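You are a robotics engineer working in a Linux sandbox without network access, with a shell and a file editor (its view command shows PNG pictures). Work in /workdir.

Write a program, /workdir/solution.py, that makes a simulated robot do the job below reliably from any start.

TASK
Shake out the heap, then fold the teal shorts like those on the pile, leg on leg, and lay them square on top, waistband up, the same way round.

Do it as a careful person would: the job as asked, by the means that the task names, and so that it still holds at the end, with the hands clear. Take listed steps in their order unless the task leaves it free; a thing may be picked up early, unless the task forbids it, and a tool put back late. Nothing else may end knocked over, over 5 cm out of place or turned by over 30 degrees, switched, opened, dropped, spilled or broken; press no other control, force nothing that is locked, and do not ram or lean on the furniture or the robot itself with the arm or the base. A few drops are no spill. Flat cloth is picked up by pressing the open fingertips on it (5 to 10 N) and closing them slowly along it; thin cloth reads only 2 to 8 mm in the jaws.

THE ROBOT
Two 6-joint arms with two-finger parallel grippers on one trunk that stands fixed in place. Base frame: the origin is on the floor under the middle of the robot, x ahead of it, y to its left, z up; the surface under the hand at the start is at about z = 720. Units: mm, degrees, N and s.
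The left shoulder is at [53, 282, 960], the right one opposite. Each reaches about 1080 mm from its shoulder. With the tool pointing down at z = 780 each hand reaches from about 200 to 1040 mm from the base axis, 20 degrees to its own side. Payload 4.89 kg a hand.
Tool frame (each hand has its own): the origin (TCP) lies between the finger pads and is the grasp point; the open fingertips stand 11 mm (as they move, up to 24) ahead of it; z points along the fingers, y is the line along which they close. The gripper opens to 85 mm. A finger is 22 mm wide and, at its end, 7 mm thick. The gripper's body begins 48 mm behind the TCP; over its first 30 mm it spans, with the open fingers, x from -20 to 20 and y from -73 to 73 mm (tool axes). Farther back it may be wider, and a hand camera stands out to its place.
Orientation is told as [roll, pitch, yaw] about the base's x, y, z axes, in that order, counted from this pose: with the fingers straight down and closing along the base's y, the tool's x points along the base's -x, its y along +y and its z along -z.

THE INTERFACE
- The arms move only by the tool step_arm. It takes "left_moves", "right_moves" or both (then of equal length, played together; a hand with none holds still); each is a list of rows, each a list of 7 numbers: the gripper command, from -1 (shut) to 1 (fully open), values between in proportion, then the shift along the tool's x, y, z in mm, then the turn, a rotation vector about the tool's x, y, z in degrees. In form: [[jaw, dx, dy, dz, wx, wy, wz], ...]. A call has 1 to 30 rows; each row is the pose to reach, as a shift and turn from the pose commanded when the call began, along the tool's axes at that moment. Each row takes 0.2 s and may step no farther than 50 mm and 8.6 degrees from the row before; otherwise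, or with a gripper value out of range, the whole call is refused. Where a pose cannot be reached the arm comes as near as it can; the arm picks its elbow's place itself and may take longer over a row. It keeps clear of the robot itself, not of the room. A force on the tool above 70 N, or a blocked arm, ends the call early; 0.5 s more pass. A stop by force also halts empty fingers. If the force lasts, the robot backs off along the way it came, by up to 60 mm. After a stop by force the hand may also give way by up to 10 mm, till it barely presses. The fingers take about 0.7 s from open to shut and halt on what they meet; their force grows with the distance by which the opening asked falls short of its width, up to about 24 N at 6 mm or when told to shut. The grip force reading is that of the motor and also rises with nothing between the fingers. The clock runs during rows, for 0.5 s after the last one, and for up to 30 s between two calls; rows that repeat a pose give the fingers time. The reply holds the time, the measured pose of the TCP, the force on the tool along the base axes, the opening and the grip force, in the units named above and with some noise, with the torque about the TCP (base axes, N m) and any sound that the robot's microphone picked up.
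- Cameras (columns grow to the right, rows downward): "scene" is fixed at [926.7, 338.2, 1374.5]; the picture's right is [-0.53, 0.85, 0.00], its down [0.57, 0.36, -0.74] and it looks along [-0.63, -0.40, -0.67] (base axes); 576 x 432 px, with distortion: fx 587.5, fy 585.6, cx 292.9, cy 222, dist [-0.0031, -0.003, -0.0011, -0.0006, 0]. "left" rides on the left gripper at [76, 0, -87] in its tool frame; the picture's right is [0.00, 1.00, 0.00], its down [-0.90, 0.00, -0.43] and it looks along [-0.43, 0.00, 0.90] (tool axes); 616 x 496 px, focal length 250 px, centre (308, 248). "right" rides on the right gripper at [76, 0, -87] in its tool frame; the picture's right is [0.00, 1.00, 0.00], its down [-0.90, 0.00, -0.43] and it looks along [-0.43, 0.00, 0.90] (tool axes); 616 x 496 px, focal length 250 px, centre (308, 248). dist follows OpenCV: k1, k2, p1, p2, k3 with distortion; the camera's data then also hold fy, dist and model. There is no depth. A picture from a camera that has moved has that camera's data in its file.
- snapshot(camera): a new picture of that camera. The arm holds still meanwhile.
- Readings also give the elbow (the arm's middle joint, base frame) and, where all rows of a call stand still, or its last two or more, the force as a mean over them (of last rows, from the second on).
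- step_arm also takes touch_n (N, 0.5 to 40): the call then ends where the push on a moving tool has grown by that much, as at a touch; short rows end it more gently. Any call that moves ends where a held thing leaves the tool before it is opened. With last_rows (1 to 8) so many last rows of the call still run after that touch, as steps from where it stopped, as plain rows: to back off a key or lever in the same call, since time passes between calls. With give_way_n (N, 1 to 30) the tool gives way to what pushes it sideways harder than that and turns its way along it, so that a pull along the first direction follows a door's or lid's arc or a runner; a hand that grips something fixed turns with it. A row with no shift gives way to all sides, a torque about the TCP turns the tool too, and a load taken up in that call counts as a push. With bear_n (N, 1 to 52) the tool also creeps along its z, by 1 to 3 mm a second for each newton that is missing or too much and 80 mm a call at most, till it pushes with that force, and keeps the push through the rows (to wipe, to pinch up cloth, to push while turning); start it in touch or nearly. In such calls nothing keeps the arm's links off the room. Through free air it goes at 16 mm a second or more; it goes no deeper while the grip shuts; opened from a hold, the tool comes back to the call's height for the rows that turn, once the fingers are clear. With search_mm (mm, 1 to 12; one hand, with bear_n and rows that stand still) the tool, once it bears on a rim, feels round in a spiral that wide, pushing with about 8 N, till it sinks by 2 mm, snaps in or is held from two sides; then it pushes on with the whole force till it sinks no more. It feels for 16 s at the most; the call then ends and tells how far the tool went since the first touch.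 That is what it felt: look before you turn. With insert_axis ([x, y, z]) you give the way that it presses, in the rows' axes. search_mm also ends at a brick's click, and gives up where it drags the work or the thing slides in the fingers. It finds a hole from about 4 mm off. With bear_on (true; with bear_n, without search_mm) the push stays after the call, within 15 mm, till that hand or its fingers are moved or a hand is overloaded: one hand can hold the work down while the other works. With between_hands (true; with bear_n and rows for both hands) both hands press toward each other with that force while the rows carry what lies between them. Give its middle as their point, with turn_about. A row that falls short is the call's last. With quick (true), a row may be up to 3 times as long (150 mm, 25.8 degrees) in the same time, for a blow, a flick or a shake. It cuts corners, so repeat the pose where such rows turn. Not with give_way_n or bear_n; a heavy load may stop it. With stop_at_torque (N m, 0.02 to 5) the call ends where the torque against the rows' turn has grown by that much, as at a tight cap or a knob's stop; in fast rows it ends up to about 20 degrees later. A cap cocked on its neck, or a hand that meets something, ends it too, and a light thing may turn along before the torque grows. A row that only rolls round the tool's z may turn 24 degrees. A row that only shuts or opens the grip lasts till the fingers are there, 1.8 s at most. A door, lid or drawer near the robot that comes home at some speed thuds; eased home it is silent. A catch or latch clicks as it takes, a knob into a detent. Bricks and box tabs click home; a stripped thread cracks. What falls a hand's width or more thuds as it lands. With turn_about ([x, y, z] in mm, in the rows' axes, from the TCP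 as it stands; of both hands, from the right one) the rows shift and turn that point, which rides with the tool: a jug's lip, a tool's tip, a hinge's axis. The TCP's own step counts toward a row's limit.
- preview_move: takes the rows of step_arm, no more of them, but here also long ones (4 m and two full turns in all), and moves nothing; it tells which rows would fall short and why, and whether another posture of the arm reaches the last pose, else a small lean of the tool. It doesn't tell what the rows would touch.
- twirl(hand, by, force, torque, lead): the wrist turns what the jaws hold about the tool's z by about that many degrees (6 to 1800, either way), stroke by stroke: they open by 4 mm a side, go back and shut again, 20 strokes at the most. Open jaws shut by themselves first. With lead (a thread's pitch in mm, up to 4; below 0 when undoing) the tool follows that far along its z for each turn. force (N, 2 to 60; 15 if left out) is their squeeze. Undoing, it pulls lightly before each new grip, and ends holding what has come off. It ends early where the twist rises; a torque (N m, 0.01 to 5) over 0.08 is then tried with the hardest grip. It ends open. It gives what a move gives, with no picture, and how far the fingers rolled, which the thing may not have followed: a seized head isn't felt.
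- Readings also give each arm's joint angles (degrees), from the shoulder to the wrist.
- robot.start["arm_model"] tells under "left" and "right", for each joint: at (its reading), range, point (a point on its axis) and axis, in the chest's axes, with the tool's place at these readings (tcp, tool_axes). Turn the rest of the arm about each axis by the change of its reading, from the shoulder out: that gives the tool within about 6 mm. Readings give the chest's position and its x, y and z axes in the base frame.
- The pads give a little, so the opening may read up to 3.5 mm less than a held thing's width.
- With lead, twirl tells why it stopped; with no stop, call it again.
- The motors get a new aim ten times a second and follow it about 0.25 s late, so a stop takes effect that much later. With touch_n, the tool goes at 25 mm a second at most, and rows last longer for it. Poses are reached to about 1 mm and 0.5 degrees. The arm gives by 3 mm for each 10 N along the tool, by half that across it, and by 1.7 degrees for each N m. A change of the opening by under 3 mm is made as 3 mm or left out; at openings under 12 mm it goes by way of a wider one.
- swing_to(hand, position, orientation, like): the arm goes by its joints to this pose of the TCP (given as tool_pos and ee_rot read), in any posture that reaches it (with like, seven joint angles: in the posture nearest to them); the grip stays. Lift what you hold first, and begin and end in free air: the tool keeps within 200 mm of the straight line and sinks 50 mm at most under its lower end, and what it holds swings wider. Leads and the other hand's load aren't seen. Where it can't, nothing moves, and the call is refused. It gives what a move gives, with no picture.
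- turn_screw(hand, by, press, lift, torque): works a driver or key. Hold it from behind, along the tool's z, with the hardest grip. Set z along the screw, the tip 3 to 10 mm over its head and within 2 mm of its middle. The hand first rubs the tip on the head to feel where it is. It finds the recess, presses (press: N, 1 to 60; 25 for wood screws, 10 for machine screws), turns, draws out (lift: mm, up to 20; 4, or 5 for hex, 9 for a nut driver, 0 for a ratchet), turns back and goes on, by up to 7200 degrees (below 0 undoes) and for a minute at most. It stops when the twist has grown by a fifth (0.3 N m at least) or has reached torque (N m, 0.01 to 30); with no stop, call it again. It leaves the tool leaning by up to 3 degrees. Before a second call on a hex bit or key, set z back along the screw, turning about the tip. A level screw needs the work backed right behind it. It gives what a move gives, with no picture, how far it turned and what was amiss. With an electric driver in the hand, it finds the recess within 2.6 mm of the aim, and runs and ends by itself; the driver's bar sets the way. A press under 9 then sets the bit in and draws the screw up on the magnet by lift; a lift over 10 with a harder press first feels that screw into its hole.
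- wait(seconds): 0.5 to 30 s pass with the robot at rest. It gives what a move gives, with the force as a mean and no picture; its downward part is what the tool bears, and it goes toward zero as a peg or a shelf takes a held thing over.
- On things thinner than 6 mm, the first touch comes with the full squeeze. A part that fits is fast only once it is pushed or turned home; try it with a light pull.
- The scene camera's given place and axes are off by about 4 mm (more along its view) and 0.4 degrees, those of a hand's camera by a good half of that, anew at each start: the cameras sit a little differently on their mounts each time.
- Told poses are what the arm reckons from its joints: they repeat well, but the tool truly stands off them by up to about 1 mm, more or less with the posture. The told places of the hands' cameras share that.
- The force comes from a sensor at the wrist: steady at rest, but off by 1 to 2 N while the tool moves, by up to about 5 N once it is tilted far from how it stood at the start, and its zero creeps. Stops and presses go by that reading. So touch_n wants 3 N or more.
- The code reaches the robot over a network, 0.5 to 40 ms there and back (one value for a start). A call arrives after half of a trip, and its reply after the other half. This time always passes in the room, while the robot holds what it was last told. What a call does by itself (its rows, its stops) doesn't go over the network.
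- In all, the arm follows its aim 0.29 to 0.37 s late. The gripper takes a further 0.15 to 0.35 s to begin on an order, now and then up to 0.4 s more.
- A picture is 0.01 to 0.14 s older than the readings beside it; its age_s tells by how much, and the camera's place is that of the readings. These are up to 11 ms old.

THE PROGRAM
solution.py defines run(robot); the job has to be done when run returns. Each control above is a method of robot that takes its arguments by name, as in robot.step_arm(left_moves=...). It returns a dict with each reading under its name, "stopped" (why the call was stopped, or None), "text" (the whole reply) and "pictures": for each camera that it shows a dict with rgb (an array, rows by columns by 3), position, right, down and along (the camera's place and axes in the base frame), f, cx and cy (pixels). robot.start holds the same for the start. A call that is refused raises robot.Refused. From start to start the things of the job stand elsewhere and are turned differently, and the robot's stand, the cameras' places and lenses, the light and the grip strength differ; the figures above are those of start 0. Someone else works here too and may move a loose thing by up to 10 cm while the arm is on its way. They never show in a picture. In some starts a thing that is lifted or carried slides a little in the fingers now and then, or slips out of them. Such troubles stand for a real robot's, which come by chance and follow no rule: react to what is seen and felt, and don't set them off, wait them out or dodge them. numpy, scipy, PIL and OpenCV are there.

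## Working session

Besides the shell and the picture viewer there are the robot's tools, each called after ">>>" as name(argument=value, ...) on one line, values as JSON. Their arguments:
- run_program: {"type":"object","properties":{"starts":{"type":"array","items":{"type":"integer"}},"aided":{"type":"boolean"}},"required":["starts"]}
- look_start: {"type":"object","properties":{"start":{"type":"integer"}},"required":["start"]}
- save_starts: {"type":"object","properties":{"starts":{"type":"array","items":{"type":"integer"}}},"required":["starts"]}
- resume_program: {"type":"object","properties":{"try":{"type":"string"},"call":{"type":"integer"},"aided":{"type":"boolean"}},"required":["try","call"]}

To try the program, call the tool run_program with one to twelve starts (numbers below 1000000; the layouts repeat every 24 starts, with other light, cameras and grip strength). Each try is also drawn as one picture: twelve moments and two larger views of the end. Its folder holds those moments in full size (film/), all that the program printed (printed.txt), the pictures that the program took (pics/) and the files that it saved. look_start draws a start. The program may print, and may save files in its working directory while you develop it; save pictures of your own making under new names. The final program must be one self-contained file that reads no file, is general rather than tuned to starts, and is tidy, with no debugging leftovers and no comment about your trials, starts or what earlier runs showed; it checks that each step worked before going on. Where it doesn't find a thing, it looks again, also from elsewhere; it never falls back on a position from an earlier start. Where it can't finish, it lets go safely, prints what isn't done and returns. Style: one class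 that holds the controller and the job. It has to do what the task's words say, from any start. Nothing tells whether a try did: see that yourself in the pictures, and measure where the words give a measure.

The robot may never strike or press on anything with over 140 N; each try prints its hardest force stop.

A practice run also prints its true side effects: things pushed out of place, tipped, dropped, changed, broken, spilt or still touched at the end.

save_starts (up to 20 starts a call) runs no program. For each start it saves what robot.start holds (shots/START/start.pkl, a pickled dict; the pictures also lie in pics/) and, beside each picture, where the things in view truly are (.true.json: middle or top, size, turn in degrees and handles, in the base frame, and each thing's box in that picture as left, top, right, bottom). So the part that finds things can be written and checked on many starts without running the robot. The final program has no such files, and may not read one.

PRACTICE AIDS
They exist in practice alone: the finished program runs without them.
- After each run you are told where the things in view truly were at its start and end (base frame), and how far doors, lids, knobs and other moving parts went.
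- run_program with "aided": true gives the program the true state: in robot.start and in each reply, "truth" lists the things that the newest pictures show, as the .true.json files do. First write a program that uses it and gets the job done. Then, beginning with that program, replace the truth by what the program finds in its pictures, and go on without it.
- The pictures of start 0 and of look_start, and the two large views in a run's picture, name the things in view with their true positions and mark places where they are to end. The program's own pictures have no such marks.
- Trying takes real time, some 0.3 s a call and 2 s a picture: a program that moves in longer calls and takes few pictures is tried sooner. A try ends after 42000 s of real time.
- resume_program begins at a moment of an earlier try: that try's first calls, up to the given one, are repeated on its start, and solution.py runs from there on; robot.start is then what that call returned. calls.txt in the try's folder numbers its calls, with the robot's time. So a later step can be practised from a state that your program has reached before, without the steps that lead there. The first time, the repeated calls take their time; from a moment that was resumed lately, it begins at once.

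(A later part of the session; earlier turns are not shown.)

View /workdir/pics/m.png

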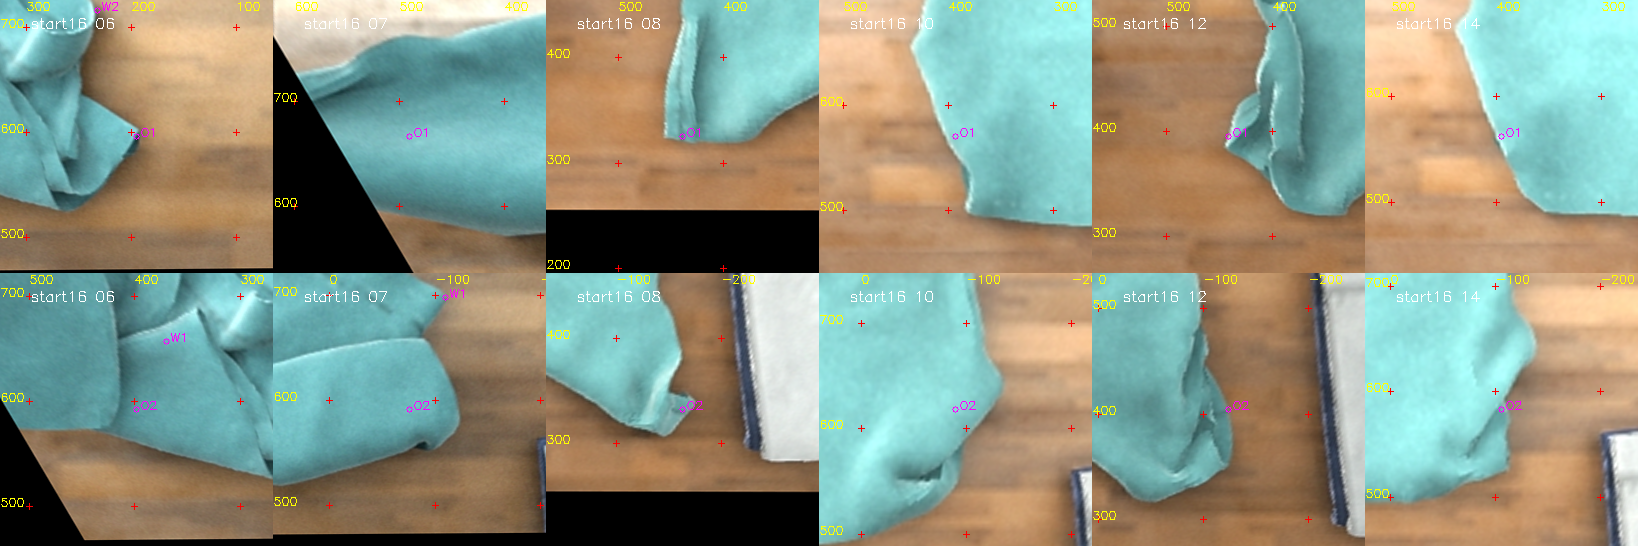

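```bash
cd /workdir; ls; ls dev; wc -l dev/*.py; cat dev/main.py
```

```text
__pycache__
dev
ov.py
pics
runs
shots
solution.py
start0
base.py
common.py
cv.py
dig.py
e1.py
e10.py
e11.py
e2.py
e3.py
e4.py
e5.py
e6.py
e7.py
e8.py
e9.py
hook.py
lg.sh
main.py
main_v1.py
mock.py
mont.py
om.py
p1.py
seg.py
show.sh
t1.py
t2.py
tab.py
v1.py
viz.py
x1.py
x2.py
zoom.py
   130 dev/base.py
     4 dev/common.py
    20 dev/cv.py
    17 dev/dig.py
    13 dev/e1.py
    12 dev/e10.py
     8 dev/e11.py
    17 dev/e2.py
    22 dev/e3.py
    25 dev/e4.py
    23 dev/e5.py
    50 dev/e6.py
    12 dev/e7.py
    15 dev/e8.py
    12 dev/e9.py
    57 dev/hook.py
   777 dev/main.py
   561 dev/main_v1.py
    68 dev/mock.py
    15 dev/mont.py
    16 dev/om.py
    27 dev/p1.py
    21 dev/seg.py
    20 dev/t1.py
    15 dev/t2.py
    16 dev/tab.py
    29 dev/v1.py
    24 dev/viz.py
    25 dev/x1.py
    24 dev/x2.py
    14 dev/zoom.py
  2089 total
"""Shake out the teal shorts, fold them like the pairs on the pile and lay them on top.

The heap is lifted and shaken, and the hands take its lowest corner in turn until they hold both
legs. Laid down like that, the shorts show their waistband; by it they are shaken again and laid
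flat. They are folded leg on leg, picked up along the cross fold and drawn onto the pile.
Lengths are in mm and angles in degrees, in the robot's base frame.
"""
import cv2
import numpy as np
from scipy.ndimage import binary_fill_holes
from scipy.optimize import least_squares
from scipy.spatial import cKDTree
from scipy.spatial.transform import Rotation

HANDS = ("left", "right")
SIDE = {"left": 1, "right": -1}
OTHER = {"left": "right", "right": "left"}
UP = np.array([0.0, 0.0, 1.0])

# The robot and its table.
TABLE_Z = 720.0
SHELF_X = 160.0
SHOULDER_Z = 960.0
ARM_AXIS = {"left": np.array([60.0, 420.0]), "right": np.array([60.0, -420.0])}
CAMERA_IN_TOOL = np.array([76.0, 0.0, -87.0])
FINGERTIP = 24.0
OPEN = 85.0

# Half of the flat shorts, as (up from the waist, out from the centre seam), and the whole of them.
HALF = np.array([(0, 0), (0, 183), (-40, 184), (-70, 203), (-165, 243), (-265, 274), (-465, 303),
                 (-465, 52), (-285, 10)], float)
FLAT = np.vstack([HALF[1:], HALF[:0:-1] * (1, -1)])
WAIST, LENGTH, HEM, CROSS_FOLD = 183.0, 465.0, 303.0, 263.0
# A folded pair, as (from the cross fold to the waistband, out from the centre fold).
FOLDED = np.array([(0, 0), (266, -3), (265, 185), (225, 187), (195, 205), (196, 281), (183, 298),
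                   (57, 289), (0, 271)], float)
PILE_Z = TABLE_Z + 31.0
# Where the left and the right hand hold the cross fold, out from the centre fold.
GRIPS = (25.0, 249.0)


def direction(angle):
    return np.array([np.cos(np.radians(angle)), np.sin(np.radians(angle))])


def heading(vector):
    return np.degrees(np.arctan2(vector[1], vector[0]))


def wrap(angle):
    return (angle + 180) % 360 - 180


def at(xy, z):
    return np.array([xy[0], xy[1], z], float)


def tool(yaw, lean=0.0, toward=None):
    """Tool axes with the fingers down, then swung by `lean` to the heading `toward` (or `yaw`)."""
    axis = at(direction((yaw if toward is None else toward) - 90), 0)
    turn = Rotation.from_rotvec(axis * lean, degrees=True) * Rotation.from_euler("z", yaw, degrees=True)
    return turn.as_matrix() @ np.diag([-1.0, 1.0, -1.0])


def yaw_of(axes):
    return heading((axes[1, 1], -axes[0, 1]))


def span(hand, position, axes):
    """How far out from the shoulder, and how far above it, the forearm ends in this pose."""
    wrist = position - 242 * axes[:, 2]
    offset = wrist[:2] - ARM_AXIS[hand]
    radius = max(np.linalg.norm(offset), 134.0)
    pan = heading(offset) + SIDE[hand] * np.degrees(np.arcsin(133.3 / radius))
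    link = np.cross(axes[:, 2], at(direction(pan + 90), 0))
    link *= 100 / np.linalg.norm(link)
    return np.sqrt(radius ** 2 - 133.3 ** 2) - link[:2] @ direction(pan), wrist[2] - link[2] - SHOULDER_Z


def within_reach(hand, position, axes):
    out, up = span(hand, position, axes)
    return out > 180 and np.hypot(out, up) < 788


def leaning(hand, position, yaw):
    """Tool axes with this yaw, as upright as the arm's reach allows."""
    offset = position[:2] - ARM_AXIS[hand]
    toward = heading(offset) + (180 if np.linalg.norm(offset) < 350 else 0)
    for lean in range(0, 91, 2):
        axes = tool(yaw, lean, toward)
        if within_reach(hand, position, axes):
            break
    return axes


def fingertips_at(hand, tip, yaw, least=0, level=True, pitch=0.0):
    """The pose with the shut fingertips at `tip`, leaning outward as the reach demands.

    With `level` it leans only about the fingers' closing line; `pitch` swings them toward the robot.
    """
    swing = Rotation.from_euler("y", pitch, degrees=True).as_matrix()
    toward = heading(tip[:2] - ARM_AXIS[hand])
    if level:
        toward = yaw if abs(wrap(toward - yaw)) < 90 else yaw + 180
    inward = not level and not pitch and np.linalg.norm(tip[:2] - ARM_AXIS[hand]) < 350
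    for lean in range(least, 70, 3):
        axes = swing @ tool(yaw, -lean if inward else lean, toward)
        position = tip - FINGERTIP * axes[:, 2]
        out, up = span(hand, position, axes)
        if np.hypot(out, up) < 788 and (out > 180 or not inward):
            break
    return position, axes


def project(picture, points):
    """Pixel columns and rows of points, and whether they are in view and clear of the fingers."""
    offset = points - picture["position"]
    depth = np.maximum(offset @ picture["along"], 1.0)
    across = picture["f"] * (offset @ picture["right"]) / depth
    down = picture["f"] * (offset @ picture["down"]) / depth
    column, row = across + picture["cx"], down + picture["cy"]
    clear = (down < 22) | ((abs(across) < 70) & (down < 135))
    seen = clear & (row > 1) & (column > 1) & (column < picture["rgb"].shape[1] - 2)
    return column.astype(np.float32), row.astype(np.float32), seen


def log_colour(picture):
    return np.log(cv2.GaussianBlur(picture["rgb"].astype(np.float32), (0, 0), 0.7) + 6)


def tealness(picture):
    """Above zero where a pixel has the colour of the shorts, in light or shade."""
    red, green, blue = np.moveaxis(log_colour(picture), -1, 0)
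    bluer = blue - green
    return (green - red - np.maximum(bluer, 0) - np.maximum(bluer - 0.12, 0)
            - np.maximum(-bluer - 0.08, 0) - 0.17)


def largest(mask):
    count, labels, stats, _ = cv2.connectedComponentsWithStats(mask.astype(np.uint8))
    return labels == 1 + np.argmax(stats[1:, cv2.CC_STAT_AREA]) if count > 1 else mask


def grid(centre, reach, cell):
    """Points of a square grid, with x down the rows and y along the columns."""
    steps = np.arange(-reach, reach + cell, cell, dtype=float)
    return np.stack(np.meshgrid(centre[0] + steps, centre[1] + steps, indexing="ij"), -1)


def sample(picture, image, points, z):
    """What `image` shows at grid points on the level z, and where that can be seen."""
    column, row, seen = project(picture, np.dstack([points, np.full(points.shape[:2], z)]))
    return cv2.remap(image, column, row, cv2.INTER_LINEAR), seen


def place(shape, origin, angle):
    """Base-frame points of a shape given as (along the heading `angle`, to the right of it)."""
    return origin + np.asarray(shape, float) @ np.array([direction(angle), direction(angle - 90)])


def local(points, origin, angle):
    """The inverse of place()."""
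    return (points - origin) @ np.array([direction(angle), direction(angle - 90)]).T


def fill(polygon, points):
    """The grid points that lie within a polygon."""
    cell = points[1, 0, 0] - points[0, 0, 0]
    corners = np.round((polygon - points[0, 0])[:, ::-1] / cell * 16).astype(np.int32)
    return cv2.fillPoly(np.zeros(points.shape[:2], np.uint8), [corners], 1, shift=4) > 0


def extreme(points, angle):
    """The corner of a set of points that stands out farthest to this heading."""
    reach = points @ direction(angle)
    return points[reach > reach.max() - 3].mean(0) + 1.5 * direction(angle)


def tip_near(cloth, point):
    """The tip of the cloth next to a point on its edge, and the heading it points to."""
    distance = np.linalg.norm(cloth - point, axis=1)
    angle = heading(point - cloth[distance < 60].mean(0))
    return extreme(cloth[distance < 40], angle), angle


def outline(cloth):
    return cloth[cKDTree(cloth).query_ball_point(cloth, 2.5, return_length=True) < 5]


def fit_shape(shape, cloth, origin, angle):
    """The (origin, angle) of the shape that fits the cloth best, and the largest gap between their outlines."""
    rim, sides = outline(cloth), np.roll(shape, -1, 0) - shape

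    def gaps(pose):
        offsets = local(rim, pose[:2], pose[2])[:, None] - shape
        parts = np.clip((offsets * sides).sum(-1) / (sides ** 2).sum(-1), 0, 1)
        return np.linalg.norm(offsets - parts[..., None] * sides, axis=-1).min(1)

    pose = least_squares(gaps, [*origin, angle], loss="soft_l1", f_scale=4.0, max_nfev=60).x
    missing = cKDTree(rim).query(place(shape, pose[:2], pose[2]))[0]
    return pose[:2], pose[2], max(gaps(pose).max(), missing.max())


class ShortsFolder:
    """The controller of both arms, and the job. A step that goes wrong raises RuntimeError."""

    def __init__(self, robot):
        self.robot = robot
        self.reading = robot.start
        self.position, self.axes, self.gap = {}, {}, {}
        for hand in HANDS:
            self.adopt_measured_pose(hand)
            self.gap[hand] = OPEN if self.reading[hand + "_width"] > 20 else 0.0
        self.near = self.far = self.left_edge = None
        self.pile = None
        self.bench = None

    # ------------------------------------------------------------------ moving

    def adopt_measured_pose(self, hand):
        self.position[hand] = np.array(self.reading[hand + "_tool_pos"], float)
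        turn = Rotation.from_euler("xyz", self.reading[hand + "_ee_rot"], degrees=True)
        self.axes[hand] = turn.as_matrix() @ tool(0)

    def rows(self, tracks):
        """The step_arm arguments for tracks of (position, axes, gap)."""
        moves = {}
        for hand, track in tracks.items():
            back = self.axes[hand].T
            moves[hand + "_moves"] = [
                [gap / OPEN * 2 - 1, *(back @ (position - self.position[hand])).tolist(),
                 *Rotation.from_matrix(back @ axes).as_rotvec(degrees=True).tolist()]
                for position, axes, gap in track]
        return moves

    def play(self, tracks, **options):
        """Run tracks of equal length, one row for each pose, and check that they were followed."""
        for first in range(0, len(next(iter(tracks.values()))), 30):
            part = {hand: track[first:first + 30] for hand, track in tracks.items()}
            self.reading = self.robot.step_arm(**self.rows(part), **options)
            stopped = self.reading["stopped"]
            feeling = "bear_n" in options or "touch_n" in options
            short = "out of reach" in self.reading["text"]
            for hand, track in part.items():
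                self.position[hand], self.axes[hand], self.gap[hand] = track[-1]
                missed = np.linalg.norm(self.position[hand] - self.reading[hand + "_tool_pos"]) > 25
                short = short or (missed and not options)
            if stopped or feeling or short:
                for hand in HANDS if stopped else part:
                    self.adopt_measured_pose(hand)
            if stopped and "touch_n" not in options:
                raise RuntimeError(stopped)
            if short:
                raise RuntimeError("an arm fell short of its goal")

    def waypoints(self, goals):
        """Complete goals, given as (position[, yaw or axes[, gap]]) or lists of those."""
        goals = {hand: goal if isinstance(goal, list) else [goal] for hand, goal in goals.items()}
        count = max(map(len, goals.values()))
        paths = {}
        for hand, goal in goals.items():
            axes, gap, paths[hand] = self.axes[hand], self.gap[hand], []
            for position, *rest in goal + goal[-1:] * (count - len(goal)):
                position = np.array(position, float)
                if rest:
                    axes = rest[0] if np.ndim(rest[0]) else leaning(hand, position, rest[0])
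                gap = rest[1] if len(rest) > 1 else gap
                paths[hand].append((position, axes, gap))
        return paths

    def move(self, goals, step=47.0, **options):
        """Take the hands through their waypoints together, along straight lines."""
        paths = self.waypoints(goals)
        last = {hand: (self.position[hand], self.axes[hand]) for hand in paths}
        tracks = {hand: [] for hand in paths}
        for stage in zip(*paths.values()):
            legs, count = {}, 1
            for hand, (position, axes, gap) in zip(paths, stage):
                shift = position - last[hand][0]
                turn = Rotation.from_matrix(last[hand][1].T @ axes).as_rotvec()
                legs[hand] = (*last[hand], shift, turn, gap)
                last[hand] = position, axes
                count = max(count, np.linalg.norm(shift) / step, np.degrees(np.linalg.norm(turn)) / 8)
            for part in np.linspace(0, 1, int(np.ceil(count)) + 1)[1:]:
                for hand, (position, axes, shift, turn, gap) in legs.items():
                    turned = axes @ Rotation.from_rotvec(turn * part).as_matrix()
                    tracks[hand].append((position + shift * part, turned, gap))
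        self.play(tracks, **options)

    def can(self, goals):
        """Whether the arms would get through these waypoints, clear of the robot itself."""
        return "fall short" not in self.robot.preview_move(**self.rows(self.waypoints(goals)))["text"]

    def first_possible(self, choices):
        for goals in choices:
            if self.can(goals):
                return goals
        raise RuntimeError("the arms can't reach the place")

    def set_gap(self, hands, gap):
        self.move({hand: (self.position[hand], self.axes[hand], gap) for hand in hands})

    def holds(self, hand):
        return self.gap[hand] == 0 and self.reading[hand + "_width"] > 0.35

    def check_hold(self, hands):
        if not all(self.holds(hand) for hand in hands):
            raise RuntimeError("there is no cloth between the fingers")

    def pinch(self, spots, gap, z=TABLE_Z):
        """Press the fingertips on flat cloth, at (xy, axes) for each hand, and shut them."""
        def above(height):
            return {hand: (at(xy, z + height) - 17 * axes[:, 2], axes, gap) for hand, (xy, axes) in spots.items()}

        self.move({hand: [above(75)[hand], above(28)[hand], above(9)[hand]] for hand in spots})
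        self.play({hand: [(self.position[hand], self.axes[hand], width) for width in (gap, gap, 0.0)]
                   for hand in spots}, bear_n=7.5)
        self.check_hold(spots)

    def shake(self, hands, times=3, stroke=(0, 0, -145)):
        if min(self.reading[hand + "_tool_pos"][2] for hand in hands) < TABLE_Z + 400:
< truncated lines 396-576 >
...d, spot, 520), OTHER[hand]: self.rest(OTHER[hand])}
            cloth = self.cloth(*self.look(goals, hand), TABLE_Z + 40)
            moved = np.linalg.norm(cloth.mean(0) - spot)
            spot = cloth[np.argmin(np.linalg.norm(cloth - cloth.mean(0), axis=1))]
            if moved < 80:
                break
        above = at(spot, TABLE_Z + 170), 0.0
        for height in (82, 58, None):
            self.move({hand: [(*above, OPEN), (at(spot, TABLE_Z + (height or 70)), 0.0, OPEN if height else 60.0)]})
            if height:
                self.set_gap([hand], 0.0)
            else:
                self.move({hand: (at(spot, TABLE_Z + 10), 0.0)}, touch_n=4)
                self.play({hand: [(self.position[hand], self.axes[hand], gap) for gap in (60.0, 60.0, 0.0)]}, bear_n=6)
            if self.holds(hand):
                self.move({hand: above})
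            if self.holds(hand):
                return
        raise RuntimeError("the heap could not be picked up")

    def shake_and_trail(self, hand):
        """Shake the shorts from one hand and trail them over the table, so that their lowest tip lies farthest."""
        x, side = self.bench[0] - 140, SIDE[hand]
        sideways = np.sqrt(950 ** 2 - (x - ARM_AXIS[hand][0]) ** 2)
        first = side * max(side * self.bench[1] - 400, 420 - sideways)
        last = min(first + side * 740, self.left_edge - 100)
        yaw = yaw_of(self.axes[hand])
        top = (x - 60, first + side * 200, TABLE_Z + 830)
        self.move({hand: [(self.position[hand] + 250 * UP, yaw), (top, 0.0)], OTHER[hand]: self.rest(OTHER[hand])})
        self.shake([hand], 4)
        self.move({hand: [((x, first, TABLE_Z + 700), 0.0)] * 3 + [((x, last, TABLE_Z + 190), 0.0)]})

    def far_tip(self, holder):
        """The tip of the trailed shorts that lies farthest from the holder, and the heading it points to."""
        hand, held = OTHER[holder], self.position[holder][:2]
        view = self.viewpoint(hand, held - (0, SIDE[holder] * 480), 480)
        cloth = self.cloth(*self.look({hand: view}, hand), TABLE_Z + 10)
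        return tip_near(cloth, cloth[np.argmax(np.linalg.norm(cloth - held, axis=1))])

    def pinch_tips(self, tips):
        """Pinch the corners given as (tip, the heading it points to) for each hand."""
        spots = {}
        for hand, (tip, angle) in tips.items():
            yaw = wrap(angle - SIDE[hand] * 90)
            yaw = yaw if abs(yaw) < 115 else wrap(yaw + 180)
            spots[hand] = self.grip_at(hand, tip - 10 * direction(angle), yaw + np.array([0, 20, -20, 40, -40]))
        self.pinch(spots, 50.0)

    def shake_out(self, spot):
        """Shake the heap out from corner to corner, and lay it down between both hands."""
        holder = "left" if self.bench[1] > -50 else "right"
        self.pick_up(holder, spot)
        for _ in range(5):
            self.shake_and_trail(holder)
            tip = self.far_tip(holder)
            self.check_hold([holder])
            if np.linalg.norm(at(tip[0], TABLE_Z) - self.position[holder]) > 560:
                self.pinch_tips({OTHER[holder]: tip})
                return self.lay_by_ends(570)
            self.move({OTHER[holder]: self.rest(OTHER[holder]), holder: (self.position[holder] - 110 * UP, 0.0)})
            self.release([holder], OPEN)
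            self.pinch_tips({holder: tip})
        raise RuntimeError("the shorts did not come untangled")

    def carry(self, stages, yaw=0.0, step=47.0):
        """Move both hands through stages of (way back from the bench's waist line, way apart, fingertip height)."""
        self.move({hand: [fingertips_at(hand, at(self.bench + (-back, SIDE[hand] * apart / 2), TABLE_Z + height),
                                        -SIDE[hand] * yaw, level=False) for back, apart, height in stages]
                   for hand in HANDS}, step=step)
        self.check_hold(HANDS)

    def lay_by_ends(self, width):
        """Shake the shorts between both hands and draw them toward the robot, waist last."""
        self.move({hand: (self.position[hand] + 100 * UP, yaw_of(self.axes[hand])) for hand in HANDS})
        self.carry([(230, width - 120, 620)])
        self.shake(HANDS)
        ahead = min(170, 950 - self.bench[0])
        self.carry([(60, width, 530), (-ahead, width, 450), (360 - ahead, width, 80), (455, width, 22)])
        self.release(HANDS)

    @staticmethod
    def legs_apart(cloth):
        """Whether the shorts lie with both legs toward the robot, the crotch between them."""
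        left, right = extreme(cloth, 130), extreme(cloth, -130)
        up, across = local(cloth, (left + right) / 2, heading(left - right) - 90).T
        seam = up[abs(across) < 30]
        return len(seam) > 0 and seam.min() > 80 and np.ptp(seam) > 220

    def take_both_legs(self, cloth):
        """Lay the shorts down anew by both legs. If one end was the waist, the other leg lies beyond that end."""
        corners = {hand: extreme(cloth, SIDE[hand] * 120) for hand in HANDS}
        if not self.legs_apart(cloth):
            far = extreme(cloth, 0)
            corners[min(HANDS, key=lambda hand: np.linalg.norm(corners[hand] - far))] = far
        self.pinch_tips({hand: tip_near(cloth, corner) for hand, corner in corners.items()})
        self.lay_by_ends(min(np.linalg.norm(corners["left"] - corners["right"]), 570))

    # ------------------------------------------------------------------ laying flat

    @staticmethod
    def find_waist(cloth):
        """The middle of the waist and the heading from the legs to it, if it lies open on the far side."""
        angle = 0.0
        for _ in range(3):
            left, right = extreme(cloth, angle + 40), extreme(cloth, angle - 40)
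            angle = heading(left - right) - 90
        middle = (left + right) / 2
        up, across = local(cloth, middle, angle).T
        band = (up > -45) & (up < -10) & (abs(across) < WAIST - 15)
        beyond = (up > 15) | ((up > -35) & (abs(across) > WAIST + 22))
        fits = abs(np.linalg.norm(left - right) - 2 * WAIST) < 35 and abs(angle) < 50
        if fits and band.sum() * 4 > 0.9 * 35 * 2 * (WAIST - 15) and beyond.sum() * 4 < 400:
            return middle, angle, {"left": left, "right": right}

    def upright_grip(self, hand, xy, yaw):
        """Axes for a pinch at `xy`, leaning only so that both fingertips stay level."""
        for lean in sorted(range(-36, 37, 3), key=abs):
            axes = tool(yaw, lean)
            if all(within_reach(hand, at(xy, TABLE_Z + height) - 17 * axes[:, 2], axes) for height in (5, 75)):
                return axes

    def grip_at(self, hand, xy, yaws):
        """The (xy, axes) of a pinch with the first of these yaws that the hand can reach."""
        for yaw in yaws:
            axes = self.upright_grip(hand, xy, yaw)
            if axes is not None:
                return xy, axes
        raise RuntimeError("a corner of the shorts is out of reach")

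    def lay_by_waist(self, angle, corners):
        """Lift the shorts by both ends of the waistband, shake them and lay them away from the robot."""
        self.pinch({hand: self.grip_at(hand, place([(-20, SIDE[hand] * 8)], corners[hand], angle)[0],
                                       angle - SIDE[hand] * np.array([0, 20, 40])) for hand in HANDS}, 55.0)
        yaw = {hand: yaw_of(self.axes[hand]) - angle for hand in HANDS}

        def held(back, height):
            return {hand: (at(self.bench + (-back, SIDE[hand] * (WAIST - 22)), TABLE_Z + height), yaw[hand])
                    for hand in HANDS}

        self.move({hand: [held(120, 200)[hand], held(300, 620)[hand]] for hand in HANDS})
        self.shake(HANDS)
        self.move(held(520, 500), step=35)
        path = [held(480, 440), held(70, 80), held(20, 42)]
        self.move({hand: [stage[hand] for stage in path] for hand in HANDS}, step=40)
        self.release(HANDS)

    def lay_flat(self, spot):
        """Get the shorts to lie flat on the bench; returns the cloth and the heading of its waist."""
        self.shake_out(spot)
        for _ in range(7):
            cloth = self.look_at_bench()
            waist = self.find_waist(cloth)
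            self.choose_bench()
            if waist is None:
                self.take_both_legs(cloth)
                continue
            _, angle, gap = fit_shape(FLAT, cloth, *waist[:2])
            if gap < 30:
                return cloth, angle
            self.lay_by_waist(*waist[1:])
        raise RuntimeError("the shorts did not come to lie flat")

    # ------------------------------------------------------------------ folding

    @staticmethod
    def fold_path(hand, source, target, angle, down, least):
        """The pinch and the arc that take a corner of the left side onto its mate; `down` is 1 at the waist, -1 at the hem."""
        for skew in (0, 15, 30, 45):
            along, inside = 25 - skew * 0.3, 8 + skew * 0.08
            turn = -down * skew
            start = place([(-down * along, inside)], source, angle)[0]
            end = place([(-down * along, -inside)], target, angle)[0] + 14 * direction(angle + 90 - turn)
            path = []
            for phase in np.linspace(0, np.pi, 10):
                height = 18 + 0.27 * np.linalg.norm(end - start) * np.sin(phase)
                tip = at(start + (end - start) * (1 - np.cos(phase)) / 2, TABLE_Z + height)
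                path.append(fingertips_at(hand, tip, angle + turn * np.cos(phase), least))
            if max(axes[2, 2] for _, axes in path) < -np.cos(np.radians(max(least + 1, 20 + skew / 2))):
                return start, path

    def plan_fold(self, cloth, angle):
        """For each hand the spot to pinch and the path to follow, or None where the arms can't do it."""
        waist = extreme(cloth, angle + 40), extreme(cloth, angle - 40), angle, 1
        hem = extreme(cloth, angle + 140), extreme(cloth, angle - 140), angle, -1
        for least in (0, 15, 30):
            for ends in ((waist, hem), (hem, waist)):
                plan = {hand: self.fold_path(hand, *end, least) for hand, end in zip(HANDS, ends)}
                if all(plan.values()) and self.can({hand: self.entry(hand, path[0]) + path
                                                    for hand, (_, path) in plan.items()}):
                    return plan

    def entry(self, hand, pose):
        """The way to a pinch on the left side, keeping low so that one arm passes under the other."""
        position, axes = pose
        aside = (0, -260 if hand == "right" else 0, 100)
        return [(position + aside, axes, 55.0), (position + (0, 0, 55), axes, 55.0)]

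    def draw_leg_in(self, cloth, angle):
        """Swing the left leg toward the right one by its inner corner, to bring its outer corner within reach."""
        outer = extreme(cloth, angle + 140)
        leg = cloth[np.linalg.norm(cloth - outer, axis=1) < HEM]
        spot = place([(22, -8)], extreme(leg, angle - 140), angle)[0]
        pull = np.clip(np.linalg.norm(outer - ARM_AXIS["right"]) - 990, 60, 190)
        self.move({"right": self.rest("right")})
        self.pinch({"left": self.grip_at("left", spot, [angle])}, 45.0)
        path = [(at(spot + part * pull * direction(angle - 90), TABLE_Z + 55), angle) for part in (0, 1)]
        self.move({"left": path}, step=30)
        self.release(["left"])

    def fold_leg_on_leg(self, cloth, angle):
        """Fold the left half onto the right one; returns the pose of the folded half."""
        origin = extreme(cloth, angle - 40) + WAIST * direction(angle + 90)
        plan = self.plan_fold(cloth, angle)
        if plan is None:
            self.draw_leg_in(cloth, angle)
            plan = self.plan_fold(self.look_at_bench(), angle)
        if plan is None:
            raise RuntimeError("the arms can't reach the left side of the shorts")
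        self.move({hand: self.entry(hand, path[0]) for hand, (_, path) in plan.items()})
        self.pinch({hand: (spot, path[0][1]) for hand, (spot, path) in plan.items()}, 55.0)
        self.move({hand: path[1:] for hand, (_, path) in plan.items()})
        self.check_hold(HANDS)
        self.release(HANDS)
        origin, angle, gap = fit_shape(HALF, self.look_at_bench(HEM / 2, 520), origin, angle)
        if gap > 30:
            raise RuntimeError("the legs do not lie on each other")
        return origin, angle

    def pile_path(self, pitch):
        """The hands' waypoints that draw the hanging shorts onto the pile, waistband on top."""
        corner, angle = self.pile
        return {hand: [fingertips_at(hand, at(place([(30 + ahead, out)], corner, angle)[0], PILE_Z + height),
                                     angle - SIDE[hand] * 90, level=False, pitch=pitch * part)
                       for ahead, height, part in ((300, 286, 0), (175, 156, 0.4), (60, 56, 1), (0, 21, 1))]
                for hand, out in zip(HANDS, GRIPS)}

    def lay_on_pile(self, origin, angle):
        """Lift the shorts along the cross fold, so that both ends hang down, and draw them onto the pile."""
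        spots = dict(zip(HANDS, place([(-CROSS_FOLD, out) for out in GRIPS], origin, angle)))
        self.pinch({hand: self.grip_at(hand, spot, [angle - SIDE[hand] * 90]) for hand, spot in spots.items()}, 70.0)
        self.move({hand: fingertips_at(hand, at(spot, PILE_Z + 300), angle - SIDE[hand] * 90, level=False)
                   for hand, spot in spots.items()})
        known, hover = self.pile, {hand: path[0] for hand, path in self.pile_path(0).items()}
        self.move(hover, step=30)
        self.find_pile(self.look(hover, *HANDS), self.pile_centre(), 400, known[1] + np.arange(-30, 31, 10))
        if np.linalg.norm(self.pile_centre() - place([(130, 145)], *known)[0]) < 15:
            self.pile = known
        self.move(self.first_possible(self.pile_path(pitch) for pitch in (0, 15, 25, 35, 45)), step=40)
        self.check_hold(HANDS)
        self.release(HANDS, 40.0)

    def measure_result(self):
        """How far the edges of the folded shorts lie from those of the pile, and their gap to the wanted outline."""
        picture, = self.look({"left": self.rest("left"), "right": self.pile_view()}, "right")
        cloth = self.cloth(picture, PILE_Z + 12)
        points = local(cloth, *self.pile)
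        edges = np.array([points.min(0) - FOLDED.min(0), points.max(0) - FOLDED.max(0)])
        return edges, fit_shape(FOLDED, cloth, *self.pile)

    # ------------------------------------------------------------------ the job

    def work(self):
        spot = self.survey()
        for _ in range(3):
            try:
                self.lay_on_pile(*self.fold_leg_on_leg(*self.lay_flat(spot)))
                self.measure_result()
                return
            except (RuntimeError, self.robot.Refused) as trouble:
                print("Starting over:", trouble)
                self.let_go()
                spot = self.bench - (LENGTH / 2, 0)


def run(robot):
    ShortsFolder(robot).work()
```

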